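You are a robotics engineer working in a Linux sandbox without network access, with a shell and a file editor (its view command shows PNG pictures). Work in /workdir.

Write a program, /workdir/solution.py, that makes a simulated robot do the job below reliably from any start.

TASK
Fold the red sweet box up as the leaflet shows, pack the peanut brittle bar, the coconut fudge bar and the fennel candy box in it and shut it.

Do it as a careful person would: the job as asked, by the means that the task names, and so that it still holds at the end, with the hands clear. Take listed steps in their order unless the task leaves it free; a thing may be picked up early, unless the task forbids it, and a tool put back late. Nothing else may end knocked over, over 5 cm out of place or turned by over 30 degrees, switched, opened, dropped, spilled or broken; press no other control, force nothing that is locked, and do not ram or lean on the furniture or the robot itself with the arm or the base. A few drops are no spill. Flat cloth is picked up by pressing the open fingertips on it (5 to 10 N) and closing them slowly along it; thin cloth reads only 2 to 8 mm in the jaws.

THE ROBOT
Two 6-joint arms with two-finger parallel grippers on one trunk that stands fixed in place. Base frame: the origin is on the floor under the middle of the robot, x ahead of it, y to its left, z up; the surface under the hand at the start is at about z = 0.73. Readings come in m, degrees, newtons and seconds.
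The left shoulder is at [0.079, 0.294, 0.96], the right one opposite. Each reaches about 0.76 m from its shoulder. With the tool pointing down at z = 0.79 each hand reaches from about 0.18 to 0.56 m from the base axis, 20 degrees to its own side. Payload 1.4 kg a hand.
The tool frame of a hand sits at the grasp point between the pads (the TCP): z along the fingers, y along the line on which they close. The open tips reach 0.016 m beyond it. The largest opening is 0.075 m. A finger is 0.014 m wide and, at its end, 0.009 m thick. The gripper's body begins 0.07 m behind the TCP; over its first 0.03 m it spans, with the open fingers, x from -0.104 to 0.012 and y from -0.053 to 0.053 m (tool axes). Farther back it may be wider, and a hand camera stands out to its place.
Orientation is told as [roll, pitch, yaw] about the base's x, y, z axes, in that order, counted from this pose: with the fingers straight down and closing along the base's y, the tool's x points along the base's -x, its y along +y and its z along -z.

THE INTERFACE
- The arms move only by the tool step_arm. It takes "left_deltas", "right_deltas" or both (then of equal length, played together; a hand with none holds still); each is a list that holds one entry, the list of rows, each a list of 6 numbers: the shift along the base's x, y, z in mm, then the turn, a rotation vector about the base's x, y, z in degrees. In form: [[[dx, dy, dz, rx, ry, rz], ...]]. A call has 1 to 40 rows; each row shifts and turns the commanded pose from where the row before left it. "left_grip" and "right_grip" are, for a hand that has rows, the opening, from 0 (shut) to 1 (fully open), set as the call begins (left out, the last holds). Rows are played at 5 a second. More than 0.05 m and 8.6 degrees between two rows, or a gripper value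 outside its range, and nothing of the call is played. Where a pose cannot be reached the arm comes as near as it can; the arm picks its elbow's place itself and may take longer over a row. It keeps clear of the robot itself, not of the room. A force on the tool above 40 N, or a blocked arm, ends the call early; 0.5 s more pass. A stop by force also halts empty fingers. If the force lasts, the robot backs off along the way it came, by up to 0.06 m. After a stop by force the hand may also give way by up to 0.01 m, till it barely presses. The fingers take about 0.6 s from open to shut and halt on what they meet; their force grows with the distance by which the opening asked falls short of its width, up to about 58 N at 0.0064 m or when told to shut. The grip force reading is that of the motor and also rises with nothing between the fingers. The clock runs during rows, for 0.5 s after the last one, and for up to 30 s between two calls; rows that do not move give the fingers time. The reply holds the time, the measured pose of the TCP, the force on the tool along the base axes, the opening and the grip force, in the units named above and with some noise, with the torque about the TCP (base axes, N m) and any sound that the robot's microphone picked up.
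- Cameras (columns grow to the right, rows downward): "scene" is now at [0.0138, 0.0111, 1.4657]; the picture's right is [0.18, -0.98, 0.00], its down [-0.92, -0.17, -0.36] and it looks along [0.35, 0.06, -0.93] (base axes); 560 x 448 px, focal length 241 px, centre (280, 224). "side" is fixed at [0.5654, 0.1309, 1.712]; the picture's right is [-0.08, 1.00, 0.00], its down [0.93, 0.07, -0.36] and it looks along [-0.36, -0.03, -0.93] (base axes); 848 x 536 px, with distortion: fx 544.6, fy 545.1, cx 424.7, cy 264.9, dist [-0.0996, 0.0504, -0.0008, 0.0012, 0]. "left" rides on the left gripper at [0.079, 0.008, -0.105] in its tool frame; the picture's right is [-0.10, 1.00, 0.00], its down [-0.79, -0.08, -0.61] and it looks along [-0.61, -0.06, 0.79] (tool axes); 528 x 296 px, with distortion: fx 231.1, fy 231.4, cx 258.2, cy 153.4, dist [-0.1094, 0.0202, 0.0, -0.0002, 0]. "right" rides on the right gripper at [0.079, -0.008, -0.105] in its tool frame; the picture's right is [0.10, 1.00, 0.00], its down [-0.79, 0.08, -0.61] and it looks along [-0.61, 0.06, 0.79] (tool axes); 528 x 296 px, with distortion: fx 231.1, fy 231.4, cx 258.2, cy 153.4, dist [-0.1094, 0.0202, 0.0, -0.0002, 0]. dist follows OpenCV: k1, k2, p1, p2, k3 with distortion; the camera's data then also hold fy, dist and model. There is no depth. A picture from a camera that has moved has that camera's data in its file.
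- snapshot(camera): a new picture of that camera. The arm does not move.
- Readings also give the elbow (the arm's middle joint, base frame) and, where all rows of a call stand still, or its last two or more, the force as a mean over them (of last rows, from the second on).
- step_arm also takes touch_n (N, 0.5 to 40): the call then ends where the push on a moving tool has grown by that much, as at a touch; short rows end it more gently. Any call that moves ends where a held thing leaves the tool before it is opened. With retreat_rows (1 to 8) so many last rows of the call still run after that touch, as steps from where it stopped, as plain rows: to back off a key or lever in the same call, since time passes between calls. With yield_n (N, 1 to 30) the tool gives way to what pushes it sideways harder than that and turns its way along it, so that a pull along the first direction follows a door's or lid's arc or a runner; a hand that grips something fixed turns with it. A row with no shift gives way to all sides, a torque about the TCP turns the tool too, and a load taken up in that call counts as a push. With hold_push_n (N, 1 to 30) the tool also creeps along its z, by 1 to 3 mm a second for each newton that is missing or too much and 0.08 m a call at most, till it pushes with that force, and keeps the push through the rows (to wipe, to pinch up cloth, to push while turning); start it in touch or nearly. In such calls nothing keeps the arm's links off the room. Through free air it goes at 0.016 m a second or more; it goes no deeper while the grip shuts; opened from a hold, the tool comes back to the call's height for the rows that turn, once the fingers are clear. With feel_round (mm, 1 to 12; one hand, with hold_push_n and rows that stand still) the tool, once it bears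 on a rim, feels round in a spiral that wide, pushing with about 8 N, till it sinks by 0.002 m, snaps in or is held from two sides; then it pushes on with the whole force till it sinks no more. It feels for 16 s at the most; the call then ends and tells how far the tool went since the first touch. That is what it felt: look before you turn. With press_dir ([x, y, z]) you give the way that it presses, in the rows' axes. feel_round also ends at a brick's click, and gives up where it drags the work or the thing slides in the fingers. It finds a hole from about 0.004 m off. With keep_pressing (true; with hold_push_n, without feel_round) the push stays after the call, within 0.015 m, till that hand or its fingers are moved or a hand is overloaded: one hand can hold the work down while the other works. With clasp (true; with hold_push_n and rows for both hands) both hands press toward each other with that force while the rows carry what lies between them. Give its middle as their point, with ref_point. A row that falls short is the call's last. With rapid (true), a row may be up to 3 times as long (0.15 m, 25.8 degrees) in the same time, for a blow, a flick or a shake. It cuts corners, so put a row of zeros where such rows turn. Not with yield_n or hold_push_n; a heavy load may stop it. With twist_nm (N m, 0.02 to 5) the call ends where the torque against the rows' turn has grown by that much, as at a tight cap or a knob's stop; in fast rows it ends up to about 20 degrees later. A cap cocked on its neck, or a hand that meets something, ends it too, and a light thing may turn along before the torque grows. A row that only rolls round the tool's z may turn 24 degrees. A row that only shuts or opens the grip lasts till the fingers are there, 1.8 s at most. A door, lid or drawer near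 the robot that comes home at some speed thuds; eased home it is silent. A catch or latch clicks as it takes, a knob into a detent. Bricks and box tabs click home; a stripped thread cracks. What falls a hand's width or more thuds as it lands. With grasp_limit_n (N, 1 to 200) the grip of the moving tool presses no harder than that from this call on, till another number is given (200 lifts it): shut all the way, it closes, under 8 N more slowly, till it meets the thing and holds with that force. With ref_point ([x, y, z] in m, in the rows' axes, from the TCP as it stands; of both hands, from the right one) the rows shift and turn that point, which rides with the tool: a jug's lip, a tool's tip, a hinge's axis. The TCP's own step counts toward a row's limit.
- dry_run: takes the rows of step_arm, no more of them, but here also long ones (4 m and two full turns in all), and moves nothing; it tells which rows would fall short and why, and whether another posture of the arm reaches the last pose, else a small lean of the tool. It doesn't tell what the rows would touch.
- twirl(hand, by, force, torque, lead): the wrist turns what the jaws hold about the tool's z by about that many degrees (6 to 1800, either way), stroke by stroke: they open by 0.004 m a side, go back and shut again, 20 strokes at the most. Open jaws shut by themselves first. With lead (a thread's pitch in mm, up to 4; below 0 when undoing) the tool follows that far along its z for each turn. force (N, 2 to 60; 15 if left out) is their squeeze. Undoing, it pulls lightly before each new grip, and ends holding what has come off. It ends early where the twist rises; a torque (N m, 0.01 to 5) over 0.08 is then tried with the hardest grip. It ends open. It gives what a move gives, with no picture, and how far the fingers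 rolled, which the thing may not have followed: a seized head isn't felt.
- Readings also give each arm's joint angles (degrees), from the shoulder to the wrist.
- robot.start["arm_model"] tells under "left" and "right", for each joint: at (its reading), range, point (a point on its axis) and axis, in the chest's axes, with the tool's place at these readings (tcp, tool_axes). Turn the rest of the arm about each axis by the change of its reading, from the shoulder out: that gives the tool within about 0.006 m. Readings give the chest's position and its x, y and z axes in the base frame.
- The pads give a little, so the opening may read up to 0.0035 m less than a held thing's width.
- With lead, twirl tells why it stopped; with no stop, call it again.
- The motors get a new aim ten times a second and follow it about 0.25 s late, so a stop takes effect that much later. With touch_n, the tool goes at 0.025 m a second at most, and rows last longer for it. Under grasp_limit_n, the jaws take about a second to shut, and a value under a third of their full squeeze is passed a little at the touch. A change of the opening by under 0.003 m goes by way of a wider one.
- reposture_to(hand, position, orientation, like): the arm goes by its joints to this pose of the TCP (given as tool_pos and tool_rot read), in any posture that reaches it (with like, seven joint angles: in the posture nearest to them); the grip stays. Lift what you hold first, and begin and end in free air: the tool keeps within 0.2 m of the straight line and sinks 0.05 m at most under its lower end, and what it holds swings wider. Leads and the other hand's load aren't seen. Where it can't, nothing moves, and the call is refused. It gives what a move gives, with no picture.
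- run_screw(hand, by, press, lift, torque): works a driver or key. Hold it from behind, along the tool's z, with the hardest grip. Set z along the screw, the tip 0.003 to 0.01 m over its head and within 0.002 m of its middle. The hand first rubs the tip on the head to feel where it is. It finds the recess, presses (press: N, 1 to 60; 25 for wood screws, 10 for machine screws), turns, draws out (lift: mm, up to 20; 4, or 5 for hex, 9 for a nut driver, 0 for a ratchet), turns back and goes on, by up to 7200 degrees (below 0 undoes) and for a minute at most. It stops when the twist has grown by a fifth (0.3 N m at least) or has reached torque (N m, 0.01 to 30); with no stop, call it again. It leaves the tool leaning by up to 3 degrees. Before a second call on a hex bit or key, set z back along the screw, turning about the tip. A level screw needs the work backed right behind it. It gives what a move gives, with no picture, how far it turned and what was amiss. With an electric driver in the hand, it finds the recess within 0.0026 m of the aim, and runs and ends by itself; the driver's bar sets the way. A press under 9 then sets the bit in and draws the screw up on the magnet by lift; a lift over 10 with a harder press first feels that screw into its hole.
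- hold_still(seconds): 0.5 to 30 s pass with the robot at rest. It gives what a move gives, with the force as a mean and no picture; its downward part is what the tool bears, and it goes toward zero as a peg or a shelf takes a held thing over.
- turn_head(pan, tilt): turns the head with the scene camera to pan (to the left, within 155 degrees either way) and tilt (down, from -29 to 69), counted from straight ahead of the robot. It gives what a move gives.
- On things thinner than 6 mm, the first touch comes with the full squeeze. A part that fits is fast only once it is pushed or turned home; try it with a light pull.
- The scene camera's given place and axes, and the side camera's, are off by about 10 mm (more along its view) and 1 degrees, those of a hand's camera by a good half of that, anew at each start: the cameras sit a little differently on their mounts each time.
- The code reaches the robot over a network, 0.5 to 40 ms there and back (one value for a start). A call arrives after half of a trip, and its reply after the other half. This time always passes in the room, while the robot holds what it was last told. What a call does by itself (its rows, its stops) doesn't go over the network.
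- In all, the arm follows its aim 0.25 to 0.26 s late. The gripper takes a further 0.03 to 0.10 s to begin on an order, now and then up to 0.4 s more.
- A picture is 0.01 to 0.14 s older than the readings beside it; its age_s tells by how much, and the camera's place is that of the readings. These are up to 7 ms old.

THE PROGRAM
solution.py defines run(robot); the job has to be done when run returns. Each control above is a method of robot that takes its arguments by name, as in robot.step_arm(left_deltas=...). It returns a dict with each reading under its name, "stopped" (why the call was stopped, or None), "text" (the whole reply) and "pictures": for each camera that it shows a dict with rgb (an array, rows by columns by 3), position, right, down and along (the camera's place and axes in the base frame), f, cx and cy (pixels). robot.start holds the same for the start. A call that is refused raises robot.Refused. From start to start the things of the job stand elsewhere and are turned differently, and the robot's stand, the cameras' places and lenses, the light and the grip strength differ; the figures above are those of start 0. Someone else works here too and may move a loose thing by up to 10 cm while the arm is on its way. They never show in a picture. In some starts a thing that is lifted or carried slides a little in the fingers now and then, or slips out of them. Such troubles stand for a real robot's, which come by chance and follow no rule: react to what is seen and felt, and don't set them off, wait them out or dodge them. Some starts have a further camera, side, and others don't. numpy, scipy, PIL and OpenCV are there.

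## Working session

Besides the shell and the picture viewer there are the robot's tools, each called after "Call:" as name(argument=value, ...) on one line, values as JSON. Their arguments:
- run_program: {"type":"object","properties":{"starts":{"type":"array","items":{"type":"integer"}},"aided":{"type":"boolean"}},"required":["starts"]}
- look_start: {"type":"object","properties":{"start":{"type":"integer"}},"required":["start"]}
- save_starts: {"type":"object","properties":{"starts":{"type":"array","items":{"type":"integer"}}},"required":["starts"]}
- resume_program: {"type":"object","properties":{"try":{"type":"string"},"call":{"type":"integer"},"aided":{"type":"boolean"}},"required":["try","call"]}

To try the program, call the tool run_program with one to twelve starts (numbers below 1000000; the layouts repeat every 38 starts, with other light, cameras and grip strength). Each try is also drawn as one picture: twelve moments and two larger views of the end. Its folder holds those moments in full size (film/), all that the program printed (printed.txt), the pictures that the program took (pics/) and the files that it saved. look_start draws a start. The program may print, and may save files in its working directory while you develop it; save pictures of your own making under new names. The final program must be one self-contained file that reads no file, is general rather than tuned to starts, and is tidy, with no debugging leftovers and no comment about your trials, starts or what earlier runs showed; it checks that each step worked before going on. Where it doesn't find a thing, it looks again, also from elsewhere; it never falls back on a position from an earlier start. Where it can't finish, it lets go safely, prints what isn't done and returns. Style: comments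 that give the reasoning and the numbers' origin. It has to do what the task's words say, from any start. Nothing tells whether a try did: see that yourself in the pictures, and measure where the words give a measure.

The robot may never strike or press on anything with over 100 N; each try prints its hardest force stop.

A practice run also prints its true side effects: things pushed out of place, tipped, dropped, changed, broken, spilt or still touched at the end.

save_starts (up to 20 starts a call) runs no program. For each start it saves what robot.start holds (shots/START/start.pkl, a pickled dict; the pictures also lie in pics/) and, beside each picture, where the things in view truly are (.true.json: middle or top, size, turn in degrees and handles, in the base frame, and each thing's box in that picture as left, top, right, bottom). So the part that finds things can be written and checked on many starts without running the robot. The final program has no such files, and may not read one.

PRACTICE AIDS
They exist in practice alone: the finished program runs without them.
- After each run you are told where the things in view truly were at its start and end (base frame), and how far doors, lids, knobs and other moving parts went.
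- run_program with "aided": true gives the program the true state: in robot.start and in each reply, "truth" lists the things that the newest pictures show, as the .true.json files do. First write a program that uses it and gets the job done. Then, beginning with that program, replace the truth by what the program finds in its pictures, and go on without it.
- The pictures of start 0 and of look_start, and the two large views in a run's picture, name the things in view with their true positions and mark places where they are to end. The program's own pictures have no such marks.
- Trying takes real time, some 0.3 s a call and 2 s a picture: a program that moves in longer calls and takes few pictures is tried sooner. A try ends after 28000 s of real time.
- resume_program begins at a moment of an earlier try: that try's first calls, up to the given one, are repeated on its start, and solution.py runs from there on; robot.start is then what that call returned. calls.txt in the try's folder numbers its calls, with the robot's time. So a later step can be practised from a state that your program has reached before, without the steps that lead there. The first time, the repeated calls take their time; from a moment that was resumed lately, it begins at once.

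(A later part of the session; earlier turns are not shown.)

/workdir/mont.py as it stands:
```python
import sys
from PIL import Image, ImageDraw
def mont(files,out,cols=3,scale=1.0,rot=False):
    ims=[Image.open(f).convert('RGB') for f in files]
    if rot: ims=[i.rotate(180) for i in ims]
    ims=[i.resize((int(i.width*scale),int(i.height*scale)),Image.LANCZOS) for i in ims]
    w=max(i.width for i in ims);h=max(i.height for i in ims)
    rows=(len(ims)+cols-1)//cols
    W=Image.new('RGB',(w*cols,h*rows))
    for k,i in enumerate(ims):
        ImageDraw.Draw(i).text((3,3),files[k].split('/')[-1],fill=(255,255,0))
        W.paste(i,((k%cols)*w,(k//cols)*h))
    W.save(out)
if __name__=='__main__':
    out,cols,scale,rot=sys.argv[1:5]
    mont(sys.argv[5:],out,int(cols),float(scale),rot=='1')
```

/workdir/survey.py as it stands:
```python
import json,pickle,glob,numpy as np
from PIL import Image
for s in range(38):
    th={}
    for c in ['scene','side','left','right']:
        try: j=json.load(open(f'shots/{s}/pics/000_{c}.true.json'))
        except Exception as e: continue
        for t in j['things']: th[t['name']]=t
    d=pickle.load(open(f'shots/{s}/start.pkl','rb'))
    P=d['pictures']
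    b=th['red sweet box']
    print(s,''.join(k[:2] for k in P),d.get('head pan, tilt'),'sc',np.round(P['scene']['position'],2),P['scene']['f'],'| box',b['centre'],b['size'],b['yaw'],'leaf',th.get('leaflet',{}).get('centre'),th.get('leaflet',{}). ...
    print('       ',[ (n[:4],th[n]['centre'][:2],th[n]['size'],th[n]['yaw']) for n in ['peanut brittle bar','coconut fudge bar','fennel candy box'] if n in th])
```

View /workdir/v/a.png

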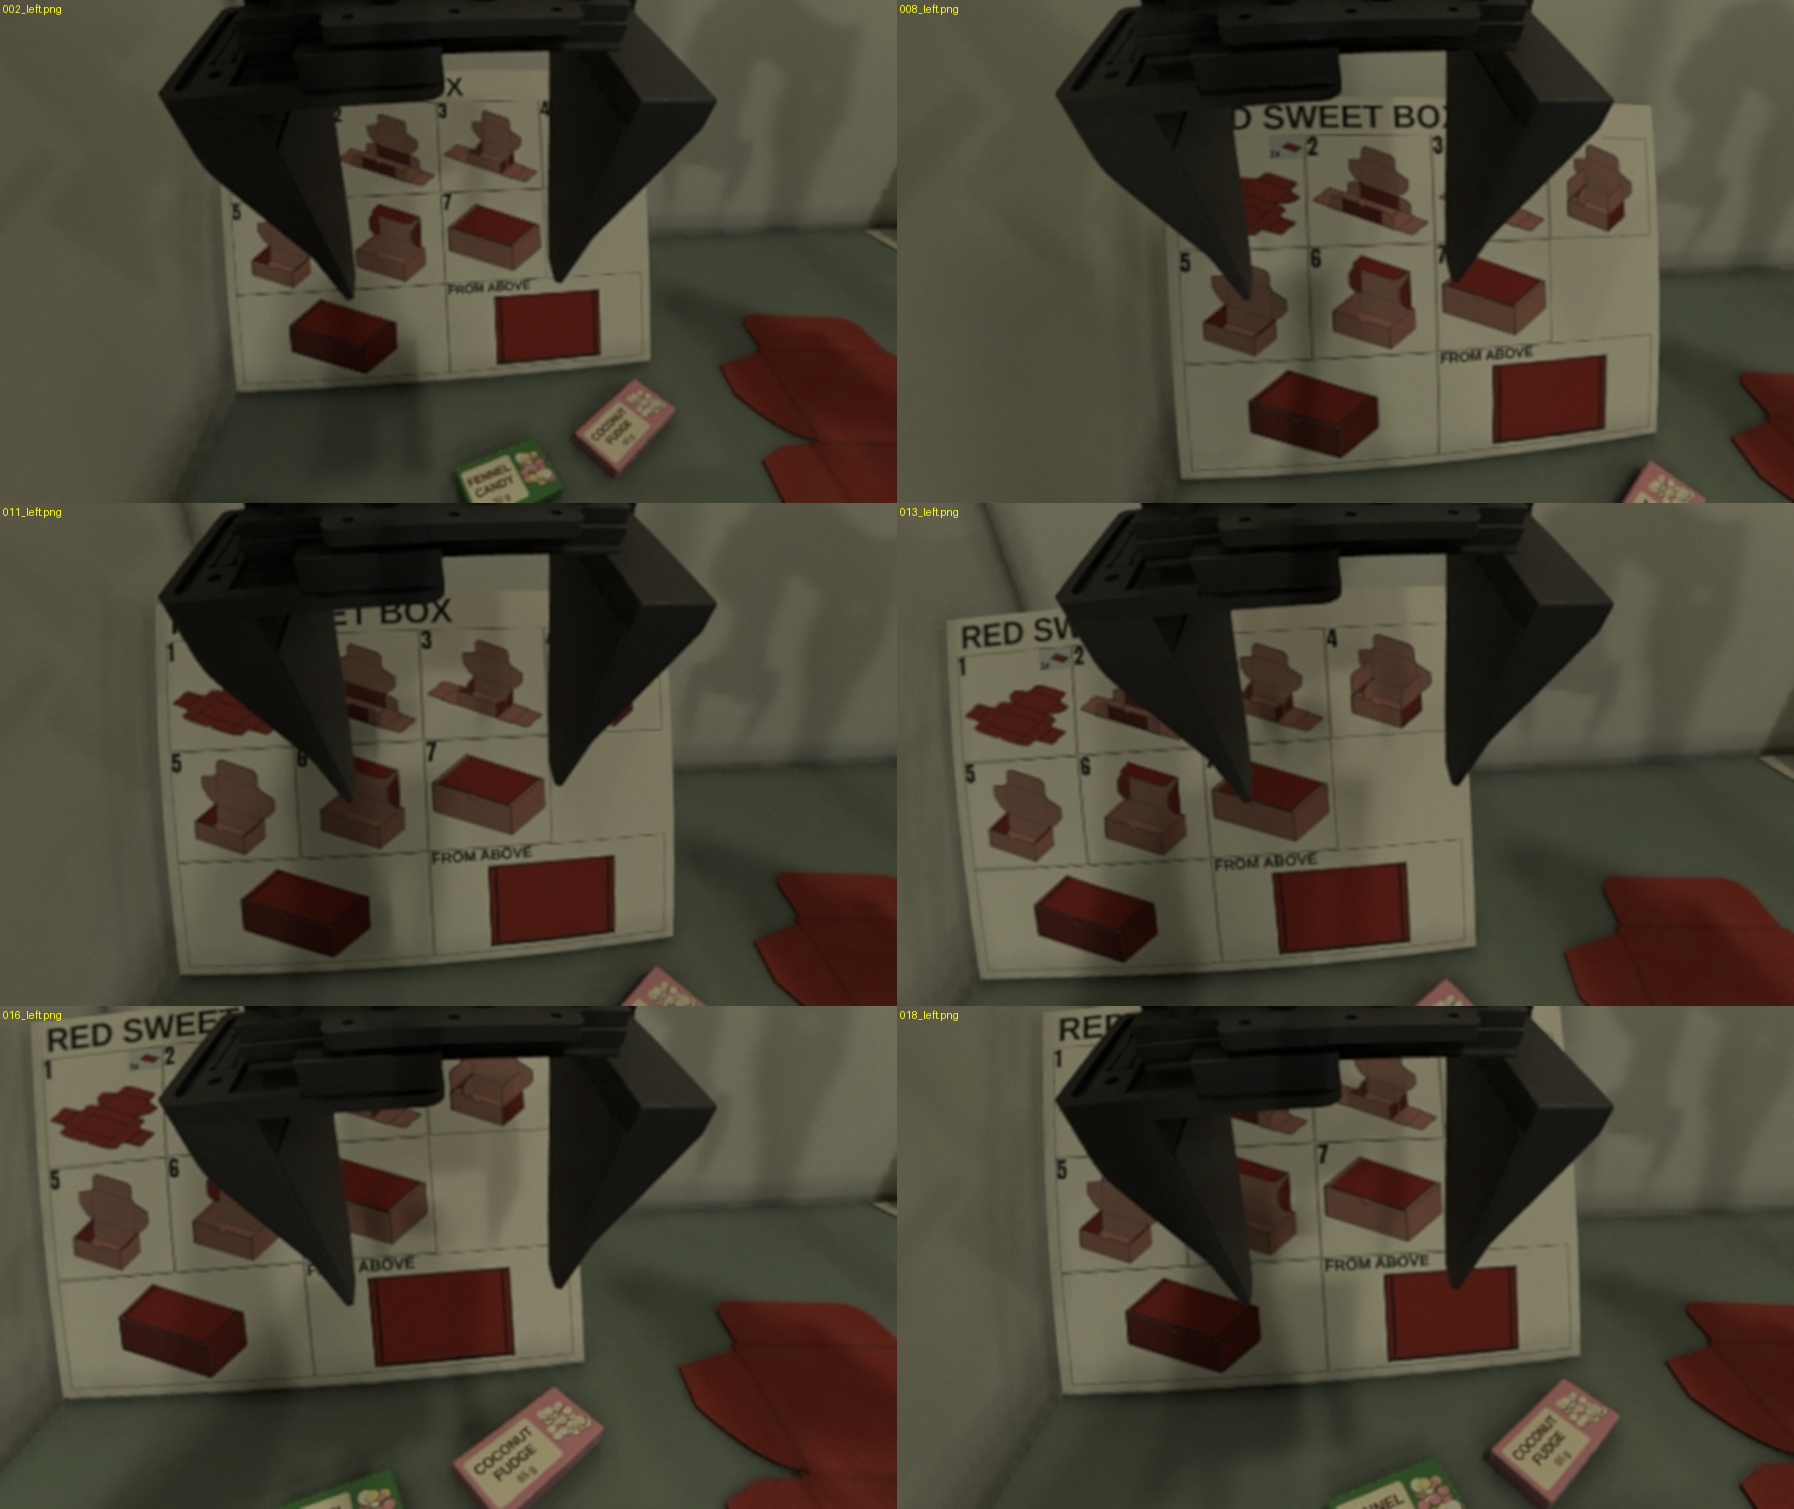

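```bash
cd /workdir; grep -E "^clock|left_tool|left_force" runs/003_start0/printed.txt | paste - - - -; pip list 2>/dev/null | head -30; which gcc cc g++
cat > geo.py <<'E'
import json,numpy as np,collections
acc=collections.defaultdict(list)
for s in range(38):
    th={}
    for c in ['scene','side','left','right']:
        for t in json.load(open(f'shots/{s}/pics/000_{c}.true.json'))['things']: th[t['name']]=t
    b=th['red sweet box']; c=np.array(b['centre'][:2]); a=np.radians(b['yaw'])
    if 'red sweet box lid' in th:
        d=np.array(th['red sweet box lid']['centre'][:2])-c; a=np.arctan2(d[1],d[0])-np.pi/2
    R=np.array([[np.cos(a),np.sin(a)],[-np.sin(a),np.cos(a)]])
    for n,t in th.items():
        if 'pivot' in t:
            h=t.get('handles',[[np.nan]*3])[0]
            acc[n].append(np.r_[R@(t['centre'][:2]-c),R@(t['pivot'][:2]-c),R@(h[:2]-c),t['pivot'][2],R@t['axis'][:2],t['shut_open'][0]/1000])
for n,v in sorted(acc.items()): print(f'{n[14:]:18s}',len(v),np.round(np.mean(v,0)*1000,1))
E
python3 geo.py
```

```text
clock: 2.7	left_tool_pos: [0.3484, 0.2672, 0.9823]	left_tool_rot: [0.5, -24.7, -0.2]	left_force: [1.3, -1.6, 1.5]
['stopped', 'text', 'clock', 'left_tool_pos', 'left_tool_rot', 'left_force', 'left_torque', 'left_gripper_width', 'left_finger_force', 'left_joint angles', 'left_elbow', 'right_tool_pos', 'right_tool_rot', 'right_force', 'right_torque', 'right_gripper_width', 'right_finger_force', 'right_joint angles', 'right_elbow', "left joints allow a turn about the tool's z of", 'chest position', 'chest axes', 'head pan, tilt', 'truth', 'pictures'] []	clock: 3.8	left_tool_pos: [0.3484, 0.2674, 0.9822]	left_tool_rot: [0.5, -24.7, -0.2]
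left_force: [2.6, -1.2, 1.3]	['stopped', 'text', 'clock', 'left_tool_pos', 'left_tool_rot', 'left_force', 'left_mean force', 'left_torque', 'left_gripper_width', 'left_finger_force', 'left_joint angles', 'left_elbow', 'right_tool_pos', 'right_tool_rot', 'right_force', 'right_mean force', 'right_torque', 'right_gripper_width', 'right_finger_force', 'right_joint angles', 'right_elbow', "left joints allow a turn about the tool's z of", 'chest position', 'chest axes', 'head pan, tilt', 'truth', 'pictures'] []	clock: 5.0	left_tool_pos: [0.3483, 0.2674, 0.9822]
left_tool_rot: [0.5, -24.7, -0.2]	left_force: [2.0, -0.3, 2.0]	['stopped', 'text', 'clock', 'left_tool_pos', 'left_tool_rot', 'left_force', 'left_mean force', 'left_torque', 'left_gripper_width', 'left_finger_force', 'left_joint angles', 'left_elbow', 'right_tool_pos', 'right_tool_rot', 'right_force', 'right_mean force', 'right_torque', 'right_gripper_width', 'right_finger_force', 'right_joint angles', 'right_elbow', "left joints allow a turn about the tool's z of", 'chest position', 'chest axes', 'head pan, tilt', 'truth', 'pictures'] []	clock: 6.1
left_tool_pos: [0.3483, 0.2674, 0.9822]	left_tool_rot: [0.5, -24.7, -0.2]	left_force: [2.3, -0.6, 1.7]	['stopped', 'text', 'clock', 'left_tool_pos', 'left_tool_rot', 'left_force', 'left_mean force', 'left_torque', 'left_gripper_width', 'left_finger_force', 'left_joint angles', 'left_elbow', 'right_tool_pos', 'right_tool_rot', 'right_force', 'right_mean force', 'right_torque', 'right_gripper_width', 'right_finger_force', 'right_joint angles', 'right_elbow', "left joints allow a turn about the tool's z of", 'chest position', 'chest axes', 'head pan, tilt', 'truth', 'pictures'] []
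clock: 8.6	left_tool_pos: [0.4285, 0.3469, 0.9837]	left_tool_rot: [0.6, -25.6, -0.2]	left_force: [-5.3, -1.0, -3.0]
['stopped', 'text', 'clock', 'left_tool_pos', 'left_tool_rot', 'left_force', 'left_torque', 'left_gripper_width', 'left_finger_force', 'left_joint angles', 'left_elbow', 'right_tool_pos', 'right_tool_rot', 'right_force', 'right_torque', 'right_gripper_width', 'right_finger_force', 'right_joint angles', 'right_elbow', "left joints allow a turn about the tool's z of", 'chest position', 'chest axes', 'head pan, tilt', 'truth', 'pictures'] []	clock: 11.1	left_tool_pos: [0.4271, 0.2485, 0.9815]	left_tool_rot: [0.0, -25.7, -0.2]
left_force: [-2.1, 0.9, -1.9]	['stopped', 'text', 'clock', 'left_tool_pos', 'left_tool_rot', 'left_force', 'left_torque', 'left_gripper_width', 'left_finger_force', 'left_joint angles', 'left_elbow', 'right_tool_pos', 'right_tool_rot', 'right_force', 'right_torque', 'right_gripper_width', 'right_finger_force', 'right_joint angles', 'right_elbow', "left joints allow a turn about the tool's z of", 'chest position', 'chest axes', 'head pan, tilt', 'truth', 'pictures'] []	clock: 13.6	left_tool_pos: [0.4282, 0.1489, 0.982]
left_tool_rot: [-0.1, -25.8, -0.2]	left_force: [-4.6, 3.1, -2.7]	['stopped', 'text', 'clock', 'left_tool_pos', 'left_tool_rot', 'left_force', 'left_torque', 'left_gripper_width', 'left_finger_force', 'left_joint angles', 'left_elbow', 'right_tool_pos', 'right_tool_rot', 'right_force', 'right_torque', 'right_gripper_width', 'right_finger_force', 'right_joint angles', 'right_elbow', "left joints allow a turn about the tool's z of", 'chest position', 'chest axes', 'head pan, tilt', 'truth', 'pictures'] []	clock: 16.2
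left_tool_pos: [0.4006, 0.148, 0.9097]	left_tool_rot: [0.3, -25.0, -0.3]	left_force: [3.9, -1.1, 0.5]	['stopped', 'text', 'clock', 'left_tool_pos', 'left_tool_rot', 'left_force', 'left_torque', 'left_gripper_width', 'left_finger_force', 'left_joint angles', 'left_elbow', 'right_tool_pos', 'right_tool_rot', 'right_force', 'right_torque', 'right_gripper_width', 'right_finger_force', 'right_joint angles', 'right_elbow', "left joints allow a turn about the tool's z of", 'chest position', 'chest axes', 'head pan, tilt', 'truth', 'pictures'] []
clock: 18.7	left_tool_pos: [0.3983, 0.2471, 0.9116]	left_tool_rot: [0.7, -25.2, -0.2]	left_force: [1.9, -1.8, 0.5]
['stopped', 'text', 'clock', 'left_tool_pos', 'left_tool_rot', 'left_force', 'left_torque', 'left_gripper_width', 'left_finger_force', 'left_joint angles', 'left_elbow', 'right_tool_pos', 'right_tool_rot', 'right_force', 'right_torque', 'right_gripper_width', 'right_finger_force', 'right_joint angles', 'right_elbow', "left joints allow a turn about the tool's z of", 'chest position', 'chest axes', 'head pan, tilt', 'truth', 'pictures'] []	clock: 21.2	left_tool_pos: [0.3958, 0.3461, 0.9095]	left_tool_rot: [0.5, -25.2, -0.1]
left_force: [-0.3, -1.0, -0.7]	['stopped', 'text', 'clock', 'left_tool_pos', 'left_tool_rot', 'left_force', 'left_torque', 'left_gripper_width', 'left_finger_force', 'left_joint angles', 'left_elbow', 'right_tool_pos', 'right_tool_rot', 'right_force', 'right_torque', 'right_gripper_width', 'right_finger_force', 'right_joint angles', 'right_elbow', "left joints allow a turn about the tool's z of", 'chest position', 'chest axes', 'head pan, tilt', 'truth', 'pictures'] []		
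back wall          36 [-0.0000e+00  9.1600e+01  0.0000e+00  5.9000e+01         nan         nan
  7.3100e+02  1.0011e+03  1.0000e-01  9.0000e+01]
front wall         36 [ 1.0000e-01 -9.1300e+01  0.0000e+00 -5.9000e+01         nan         nan
  7.3100e+02 -1.0007e+03 -1.0000e-01  9.0000e+01]
left back ear      32 [-1.1630e+02  9.0000e+01 -8.9900e+01  9.2200e+01 -1.3700e+02  8.6300e+01
  7.3100e+02 -1.0000e-01  1.0008e+03  9.0000e+01]
left front ear     32 [-116.1  -90.2  -89.8  -92.3 -136.8  -86.4  731.    -0.  1000.6   90. ]
left inner wall    28 [-1.9710e+02 -2.0000e-01 -1.6500e+02 -3.0000e-01 -2.2140e+02 -2.0000e-01
  7.3100e+02 -2.0000e-01  1.0007e+03  9.0000e+01]
left lid wing      8 [-106.1  182.   -82.   179.8 -130.   194.   731.     1.2 1001.2   90. ]
left outer wall    35 [-1.2600e+02  0.0000e+00 -9.3300e+01 -0.0000e+00         nan         nan
  7.3100e+02  1.0000e-01  1.0008e+03  9.0000e+01]
left wall top      33 [-1.6180e+02 -1.0000e-01 -1.5820e+02 -1.0000e-01         nan         nan
  7.3100e+02  2.0000e-01  1.0009e+03  9.0000e+01]
lid                9 [ 0.0000e+00  1.8130e+02  2.0000e-01  1.2380e+02         nan         nan
  7.3100e+02  1.0015e+03 -6.0000e-01  9.0000e+01]
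right back ear     29 [ 1.1620e+02  9.0200e+01  8.9900e+01  9.2200e+01  1.3690e+02  8.6200e+01
  7.3100e+02  3.0000e-01 -1.0009e+03  9.0000e+01]
right front ear    34 [ 1.1640e+02 -9.0100e+01  9.0000e+01 -9.2200e+01  1.3690e+02 -8.6100e+01
  7.3100e+02  3.0000e-01 -1.0006e+03  9.0000e+01]
right inner wall   14 [ 1.9710e+02  3.0000e-01  1.6510e+02  3.0000e-01  2.2140e+02  2.0000e-01
  7.3100e+02  2.1000e+00 -1.0009e+03  9.0000e+01]
right lid wing     8 [ 1.0630e+02  1.8170e+02  8.2000e+01  1.7970e+02  1.3010e+02  1.9360e+02
  7.3100e+02 -3.0000e-01 -1.0018e+03  9.0000e+01]
right outer wall   37 [ 1.2600e+02  1.0000e-01  9.3400e+01  1.0000e-01         nan         nan
  7.3100e+02  1.0000e-01 -1.0008e+03  9.0000e+01]
right wall top     33 [ 1.6190e+02  1.0000e-01  1.5840e+02  2.0000e-01         nan         nan
  7.3100e+02  3.0000e-01 -1.0007e+03  9.0000e+01]
tuck flap          4 [1.0000e-01 2.6730e+02 2.0000e-01 2.3850e+02 4.0000e-01 2.8840e+02
 7.3100e+02 1.0015e+03 1.8000e+00 9.0000e+01]which: no gcc in (/usr/local/sbin:/usr/local/bin:/usr/sbin:/usr/bin:/sbin:/bin)
which: no cc in (/usr/local/sbin:/usr/local/bin:/usr/sbin:/usr/bin:/sbin:/bin)
which: no g++ in (/usr/local/sbin:/usr/local/bin:/usr/sbin:/usr/bin:/sbin:/bin)
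```

```bash
cd /workdir
cat > lib0.py <<'E'
import numpy as np, time, os, pickle, cv2
from scipy.spatial.transform import Rotation as Rot
np.set_printoptions(precision=4,suppress=True,linewidth=170)
R0=np.diag([-1.,1,-1])
def rpy(r): return Rot.from_euler('xyz',r,degrees=True).as_matrix()@R0
def torpy(R): return Rot.from_matrix(R@R0).as_euler('xyz',degrees=True)
def rv(v): return Rot.from_rotvec(v).as_matrix()
def lg(R): return Rot.from_matrix(R).as_rotvec()
class Kin:
    def __init__(s,m,chest=(0,0,0.96)):
        k=[0,1,3,4,5,6]
        s.at=np.radians(np.array(m['at'])[k]); s.rng=np.radians(np.array(m['range'])[k])
        s.pt=np.array(m['point'])[k]+chest; s.ax=np.array(m['axis'])[k]; s.ax/=np.linalg.norm(s.ax,axis=1)[:,None]
        s.tcp=np.array(m['tcp'])+chest; U,_,V=np.linalg.svd(np.array(m['tool_axes']).T); s.R=U@V
    def fk(s,q,full=False):
        R=np.eye(3);t=np.zeros(3);A=[];P=[]
        for i in range(6):
            A.append(R@s.ax[i]);P.append(R@s.pt[i]+t)
            r=cv2.Rodrigues(s.ax[i]*(q[i]-s.at[i]))[0]
            t=t+R@(s.pt[i]-r@s.pt[i]);R=R@r
        p=R@s.tcp+t
        if full: return p,R@s.R,np.array(A),np.array(P)
        return p,R@s.R
    def ik(s,p,R,q=None,n=40):
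        q=s.at.copy() if q is None else q.copy()
        for _ in range(n):
            p1,R1,A,P=s.fk(q,True)
            e=np.r_[p-p1,0.2*cv2.Rodrigues(R@R1.T)[0].ravel()]
            if np.abs(e).max()<1e-5: break
            J=np.r_[np.cross(A,p1-P).T,0.2*A.T]
            d=J.T@np.linalg.solve(J@J.T+1e-5*np.eye(6),e)
            d*=min(1,0.4/max(1e-9,np.abs(d).max()))
            q=np.clip(q+d,s.rng[:,0],s.rng[:,1])
        return q,np.linalg.norm(e)
class Bot:
    def __init__(s,robot,resume=None):
        s.r=robot
        if resume:
            s.__dict__.update(pickle.load(open(resume,'rb'))); return
        st=robot.start; s.last=st; s.n=0; s.shots=[]
        s.kin={h:Kin(st['arm_model'][h]) for h in ('left','right')}
        s.cmd={h:(np.array(st[h+'_tool_pos']),rpy(st[h+'_tool_rot'])) for h in ('left','right')}
        s.truth={}; s.take(st)
    def take(s,r):
        for t in r.get('truth',[]) or []: s.truth[t['name'].replace('red sweet box ','')]=t
    def save(s):
        pickle.dump({k:v for k,v in s.__dict__.items() if k!='r'},open(f'state{s.n}.pkl','wb')); print('checkpoint',s.n)
    def meas(s,h): return np.array(s.last[h+'_tool_pos']),rpy(s.last[h+'_tool_rot'])
    def q(s,h): return np.radians(np.array(s.last[h+'_joint angles'])[[0,1,3,4,5,6]])
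    def rows(s,h,way,step,astep):
        p,R=s.cmd[h]; out=[]
        for p1,R1 in way:
            R1=R if R1 is None else R1; p1=np.array(p1,float)
            w=np.degrees(lg(R1@R.T)); n=max(1,int(np.ceil(max(np.linalg.norm(p1-p)/step,np.linalg.norm(w)/astep))))
            out+=[list(np.r_[(p1-p)*1000/n,w/n])]*n; p,R=p1,R1
        s.cmd[h]=(p,R); return out
    def go(s,left=None,right=None,step=0.03,astep=8,wait=0,**kw):
        rows={h:s.rows(h,w if isinstance(w,list) else [w],step,astep) for h,w in (('left',left),('right',right)) if w is not None}
        n=max(len(v) for v in rows.values())+wait
        for h in rows: rows[h]+=[[0.]*6]*(n-len(rows[h]))
        for i in range(0,n,40):
            r=s.r.step_arm(**{h+'_deltas':[[[float(x) for x in row] for row in v[i:i+40]]] for h,v in rows.items()},**kw); s.n+=1; s.last=r; s.take(r)
            if r['stopped']: print('STOPPED',s.n,r['stopped']); break
        return r
    def snap(s,*cams):
        for c in cams:
            r=s.r.snapshot(camera=c); s.n+=1; s.take(r); p=r['pictures'][c]
            rec=dict(cam=c,n=s.n,pic=p,read={k:v for k,v in s.last.items() if k not in('pictures','text','truth')},truth=dict(s.truth),cmd=dict(s.cmd))
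            pickle.dump(rec,open(f'shot{s.n:03d}_{c}.pkl','wb')); cv2.imwrite(f'p{s.n:03d}_{c}.png',p['rgb'][...,::-1])
        return p
    def show(s,h,tag=''):
        p,R=s.meas(h); print(s.n,tag,h,'t',s.last['clock'],'cmd',s.cmd[h][0],'d',np.round((p-s.cmd[h][0])*1000,1),np.round(np.degrees(lg(R@s.cmd[h][1].T)),1),'F',s.last[h+'_force'],'w',s.last[h+'_gripper_width'],s.last[h+'_finger_force'])
    def ang(s):
        print('   ',{k:t['now'] for k,t in s.truth.items() if 'now' in t and abs(t['now'])>0.5},'box',s.truth['red sweet box']['centre'],s.truth['red sweet box']['yaw'],s.truth['red sweet box']['tilt'])
E
cat > solution.py <<'E'
import sys; sys.path.insert(0,'/workdir')
from lib0 import *
def run(robot):
    b=Bot(robot); t=time.time()
    for h in ('left','right'): b.show(h)
    b.go(left=((0.3,0.3,0.97),rpy([0,0,0])),right=((0.3,-0.125,0.97),rpy([0,0,0])))
    for p,r in [((0.3,-0.125,0.97),(0,0,0)),((0.4,-0.125,0.93),(0,10,0)),((0.48,-0.125,0.88),(0,20,0)),((0.28,-0.125,0.83),(0,0,0)),((0.36,-0.03,0.83),(0,10,0)),((0.36,0.03,0.83),(0,10,40)),((0.36,-0.22,0.83),(0,10,0)),
        ((0.36,-0.28,0.83),(0,0,-50)),((0.36,-0.28,0.83),(0,0,50)),((0.36,-0.28,0.80),(0,0,90)),((0.45,-0.22,0.81),(0,10,0)),((0.54,-0.2,0.81),(0,10,0)),((0.54,-0.05,0.81),(0,0,20)),((0.26,-0.2,0.80),(0,0,0)),((0.26,-0.05,0.80),(0,0,0)),((0.3,-0.3,0.85),(-25,0,60)),((0.3,-0.3,0.85),(25,0,60))]:
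        b.go(right=(p,rpy(r))); b.show('right'); k=b.kin['right'].fk(b.q('right')); print('   fk',(k[0]-b.meas('right')[0])*1000,np.degrees(lg(k[1]@b.meas('right')[1].T)),time.time()-t); b.snap('right')
    # fingers seen from the other hand
    b.go(right=((0.33,-0.1,0.86),rpy([0,0,0])),left=((0.33,0.06,0.86),rpy([0,-30,-90]))); b.show('left'); b.show('right');b.snap('left','side')
    b.go(right=((0.33,-0.1,0.86),rpy([0,0,90])),right_grip=0.3); b.snap('left','right')
    b.go(right=((0.33,-0.1,0.86),rpy([0,0,45])),right_grip=0.0); b.snap('left','right')
    b.go(right=((0.33,-0.1,0.86),rpy([0,0,0]))); b.snap('left','side')
    print(time.time()-t)
E
```

```text
(no output)
```

Call:
run_program(starts=[6], aided=true)

```text
start 6: the program ran to its end; ended at 41 s after 47 calls; force stops 0; side effects: none; picture: runs/004_start6/film.png
truly, at the start (base frame, m): red sweet box middle [0.402, -0.125, 0.731], turned -92.0 degrees; peanut brittle bar middle [0.309, 0.16, 0.738], turned -101.0 degrees; red sweet box inside top [0.406, -0.125, 0.733], turned -92.0 degrees; coconut fudge bar middle [0.414, 0.204, 0.738], turned -159.0 degrees; fennel candy box middle [0.538, 0.208, 0.739], turned 126.0 degrees; red sweet box front wall middle [0.311, -0.121, 0.731], turned to 0.0 degrees (shut 90.0, open 0.0); red sweet box left inner wall middle [0.41, 0.072, 0.731], turned to 0.0 degrees (shut 90.0, open 0.0); red sweet box right front ear middle [0.308, -0.237, 0.731], turned to -0.0 degrees (shut 90.0, open 0.0); red sweet box left wall top middle [0.408, 0.037, 0.731], turned to 0.0 degrees (shut 90.0, open 0.0); red sweet box left front ear middle [0.316, -0.005, 0.731], turned to -0.0 degrees (shut 90.0, open 0.0); red sweet box left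 outer wall middle [0.407, 0.001, 0.731], turned to -0.0 degrees (shut 90.0, open 0.0); red sweet box right outer wall middle [0.398, -0.251, 0.731], turned to -0.0 degrees (shut 90.0, open 0.0); red sweet box right wall top middle [0.396, -0.286, 0.731], turned to 0.0 degrees (shut 90.0, open 0.0); red sweet box back wall middle [0.494, -0.128, 0.731], turned to -0.0 degrees (shut 90.0, open 0.0); red sweet box right inner wall middle [0.395, -0.322, 0.731], turned to 0.0 degrees (shut 90.0, open 0.0); red sweet box right back ear middle [0.488, -0.244, 0.731], turned to 0.0 degrees (shut 90.0, open 0.0)
truly, at the end (base frame, m): red sweet box middle [0.402, -0.125, 0.731], turned -92.0 degrees; peanut brittle bar middle [0.309, 0.16, 0.738], turned -101.0 degrees; red sweet box inside top [0.406, -0.125, 0.733], turned -92.0 degrees; coconut fudge bar middle [0.414, 0.204, 0.738], turned -159.0 degrees; fennel candy box middle [0.538, 0.208, 0.739], turned 126.0 degrees; red sweet box left inner wall middle [0.41, 0.072, 0.731], turned to 0.0 degrees (shut 90.0, open 0.0); red sweet box left wall top middle [0.408, 0.037, 0.731], turned to 0.0 degrees (shut 90.0, open 0.0); red sweet box left front ear middle [0.316, -0.005, 0.731], turned to -0.0 degrees (shut 90.0, open 0.0); red sweet box left outer wall middle [0.407, 0.001, 0.731], turned to -0.0 degrees (shut 90.0, open 0.0); red sweet box front wall middle [0.311, -0.121, 0.731], turned to 0.0 degrees (shut 90.0, open 0.0); red sweet box left back ear middle [0.497, -0.012, 0.731], turned to 0.0 degrees (shut 90.0, open 0.0); red sweet box back wall middle [0.494, -0.128, 0.731], turned to -0.0 degrees (shut 90.0, open 0.0); red sweet box right front ear middle [0.308, -0.237, 0.731], turned to -0.0 degrees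 (shut 90.0, open 0.0); red sweet box left lid wing middle [0.588, -0.025, 0.731], turned to 0.0 degrees (shut 90.0, open 0.0); red sweet box right outer wall middle [0.398, -0.251, 0.731], turned to -0.0 degrees (shut 90.0, open 0.0); red sweet box lid middle [0.584, -0.131, 0.731], turned to -0.0 degrees (shut 90.0, open 0.0)
truly, parts that move: red sweet box front wall turns from 90 (shut) to 0 (open) degrees: 0 at the start, 0 to 0 on the way, 0 at the end; red sweet box left inner wall turns from 90 (shut) to 0 (open) degrees: 0 at the start, 0 to 0 on the way, 0 at the end; red sweet box right front ear turns from 90 (shut) to 0 (open) degrees: -0 at the start, -0 to -0 on the way, -0 at the end; red sweet box left wall top turns from 90 (shut) to 0 (open) degrees: 0 at the start, 0 to 0 on the way, 0 at the end; red sweet box left front ear turns from 90 (shut) to 0 (open) degrees: -0 at the start, -0 to -0 on the way, -0 at the end; red sweet box left outer wall turns from 90 (shut) to 0 (open) degrees: -0 at the start, -0 to -0 on the way, -0 at the end; red sweet box right outer wall turns from 90 (shut) to 0 (open) degrees: -0 at the start, -0 to -0 on the way, -0 at the end; red sweet box right wall top turns from 90 (shut) to 0 (open) degrees: 0 at the start, 0 to 0 on the way, 0 at the end
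.83] d [-79.2  -3.   52.6] [ 6.7 -8.3 -0.8] F [-3.8, -5.2, -1.7] w 0.0747 0.1
   fk [ 0.1312  0.0209 -0.1639] [-0.0517  0.0104  0.0072] 14.101972103118896
14  right t 12.2 cmd [ 0.36 -0.22  0.83] d [-79.3   1.   48.1] [ -0.2 -10.    0.2] F [4.0, 2.4, -0.3] w 0.0747 0.0
   fk [-0.0025  0.2304  0.1554] [ 0.0077 -0.0601  0.0085] 17.627301692962646
16  right t 14.2 cmd [ 0.36 -0.28  0.83] d [-80.3  -0.3  50. ] [-7.4 -6.1  0.9] F [1.0, 0.7, -1.0] w 0.0747 0.0
   fk [-0.1788  0.243  -0.1879] [-0.0106 -0.0047  0.0324] 21.339983701705933
18  right t 17.4 cmd [ 0.36 -0.28  0.83] d [-78.3  -2.4  49.8] [ 7.9 -6.9 -0.4] F [2.2, 0.4, -0.1] w 0.0747 0.1
   fk [0.4092 0.0599 0.2968] [ 0.0472 -0.1162  0.1118] 26.06628394126892
20  right t 19.1 cmd [ 0.36 -0.28  0.8 ] d [-78.6  -3.3  53.3] [10.  -0.5 -0.6] F [-0.8, 0.4, 1.5] w 0.0747 0.2
   fk [-0.1541 -0.3447 -0.1462] [-0.0428  0.1061  0.0071] 29.085761785507202
22  right t 22.1 cmd [ 0.45 -0.22  0.81] d [-82.5  -1.8  51.7] [  0.5 -10.8   0.3] F [-3.4, -0.8, -1.0] w 0.0747 0.2
   fk [ 0.2698 -0.1445  0.1477] [-0.0193 -0.0187  0.007 ] 33.27226257324219
24  right t 23.5 cmd [ 0.54 -0.2   0.81] d [-83.3  -2.1  53. ] [  0.5 -10.8   0.2] F [-7.2, -2.3, -1.6] w 0.0747 0.0
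   fk [ 0.2913 -0.1436  0.3938] [ 0.0036 -0.1155  0.007 ] 35.802478551864624
26  right t 25.2 cmd [ 0.54 -0.05  0.81] d [-81.8  -2.4  52.3] [ 3.9 -9.4 -0.5] F [-7.5, -5.1, -1.3] w 0.0747 0.0
   fk [ 0.0066  0.4587 -0.1151] [-0.0106 -0.0194  0.1206] 39.12465476989746
28  right t 28.1 cmd [ 0.26 -0.2   0.8 ] d [-76.5   1.7  50.8] [  0.7 -10.6   0.1] F [1.7, 0.0, 1.0] w 0.0747 0.0
   fk [-0.176   0.2539 -0.158 ] [-0.005  -0.0203 -0.0064] 42.79712653160095
30  right t 29.8 cmd [ 0.26 -0.05  0.8 ] d [-82.5  -2.8  50.1] [  0.6 -10.3  -0. ] F [-0.5, -3.8, -1.2] w 0.0747 0.1
   fk [ 0.095   0.3464 -0.0328] [ 0.0722 -0.047   0.0367] 45.371683835983276
32  right t 31.4 cmd [ 0.3  -0.3   0.85] d [-100.3  124.1   26.2] [ 18.5  -0.5 -24.9] F [-0.6, 2.9, 0.4] w 0.0747 0.0
   fk [ 0.1914 -0.3246 -0.0714] [-0.0535  0.0308 -0.0582] 48.129838705062866
34  right t 33.4 cmd [ 0.3  -0.3   0.85] d [-102.   118.8   25.7] [ -3.6  11.3 -28.2] F [-2.2, 0.3, 0.3] w 0.0747 0.2
   fk [ 0.3235  0.0801 -0.0324] [-0.0318 -0.0859  0.0773] 50.93185544013977
36  left t 36.4 cmd [0.33 0.06 0.86] d [ 2.4 13.   9.9] [0.5 0.4 5.6] F [-0.9, 4.5, 1.2] w 0.0752 0.1
36  right t 36.4 cmd [ 0.33 -0.1   0.86] d [-109.9  106.    22.7] [  5.4  -2.6 -29.1] F [-0.8, -2.9, -0.7] w 0.0749 0.0
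66.80153107643127
```

```bash
cd /workdir; head -12 runs/004_start6/printed.txt; ls runs/004_start6/*.png | wc -l; python3 mont.py v/a.png 4 1 1 $(ls runs/004_start6/p0*_right.png | head -16);  python3 mont.py v/b.png 2 1.7 1 $(ls runs/004_start6/p0[34]*_left.png) $(ls runs/004_start6/p04*_right.png)
```

```text
0  left t 0.0 cmd [0.2974 0.1529 0.9788] d [0. 0. 0.] [0. 0. 0.] F [0.2, -0.1, 0.1] w 0.0753 0.0
0  right t 0.0 cmd [ 0.3078 -0.1311  1.0107] d [0. 0. 0.] [0. 0. 0.] F [0.5, -0.5, 0.1] w 0.0747 0.0
2  right t 2.5 cmd [ 0.3   -0.125  0.97 ] d [ 0.5 -0.9 -1.9] [-0.4  0.2  0.3] F [2.9, 0.8, 1.7] w 0.0747 0.1
   fk [ 0.0783  0.1504 -0.0219] [ 0.0727 -0.0493  0.0083] 2.029477596282959
4  right t 3.9 cmd [ 0.4   -0.125  0.93 ] d [-2.5 -0.3  2.5] [-0.2 -0.8  0.1] F [-6.9, -2.6, -2.2] w 0.0747 0.0
   fk [ 0.1347  0.1378 -0.1644] [-0.0025 -0.0539  0.0401] 4.089328765869141
6  right t 4.7 cmd [ 0.48  -0.125  0.88 ] d [-82.5  -0.4  52.6] [ -0.2 -10.8   0.2] F [-6.0, -2.2, -2.3] w 0.0747 0.1
   fk [-0.2346  0.0788 -0.1324] [-0.042   0.0379  0.0401] 5.488791465759277
8  right t 6.7 cmd [ 0.28  -0.125  0.83 ] d [-80.    0.7  51.1] [-0.1 -9.8  0.3] F [2.3, 1.7, 1.0] w 0.0747 0.2
   fk [0.303  0.0532 0.3012] [-0.0222 -0.0393  0.094 ] 8.067992448806763
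10  right t 8.2 cmd [ 0.36 -0.03  0.83] d [-82.9  -1.3  50.7] [  0.2 -10.6  -0.1] F [-4.7, -3.2, -0.4] w 0.0747 0.0
   fk [-0.4021  0.1449 -0.1072] [ 0.0229 -0.0351  0.1058] 11.316936016082764
26
```

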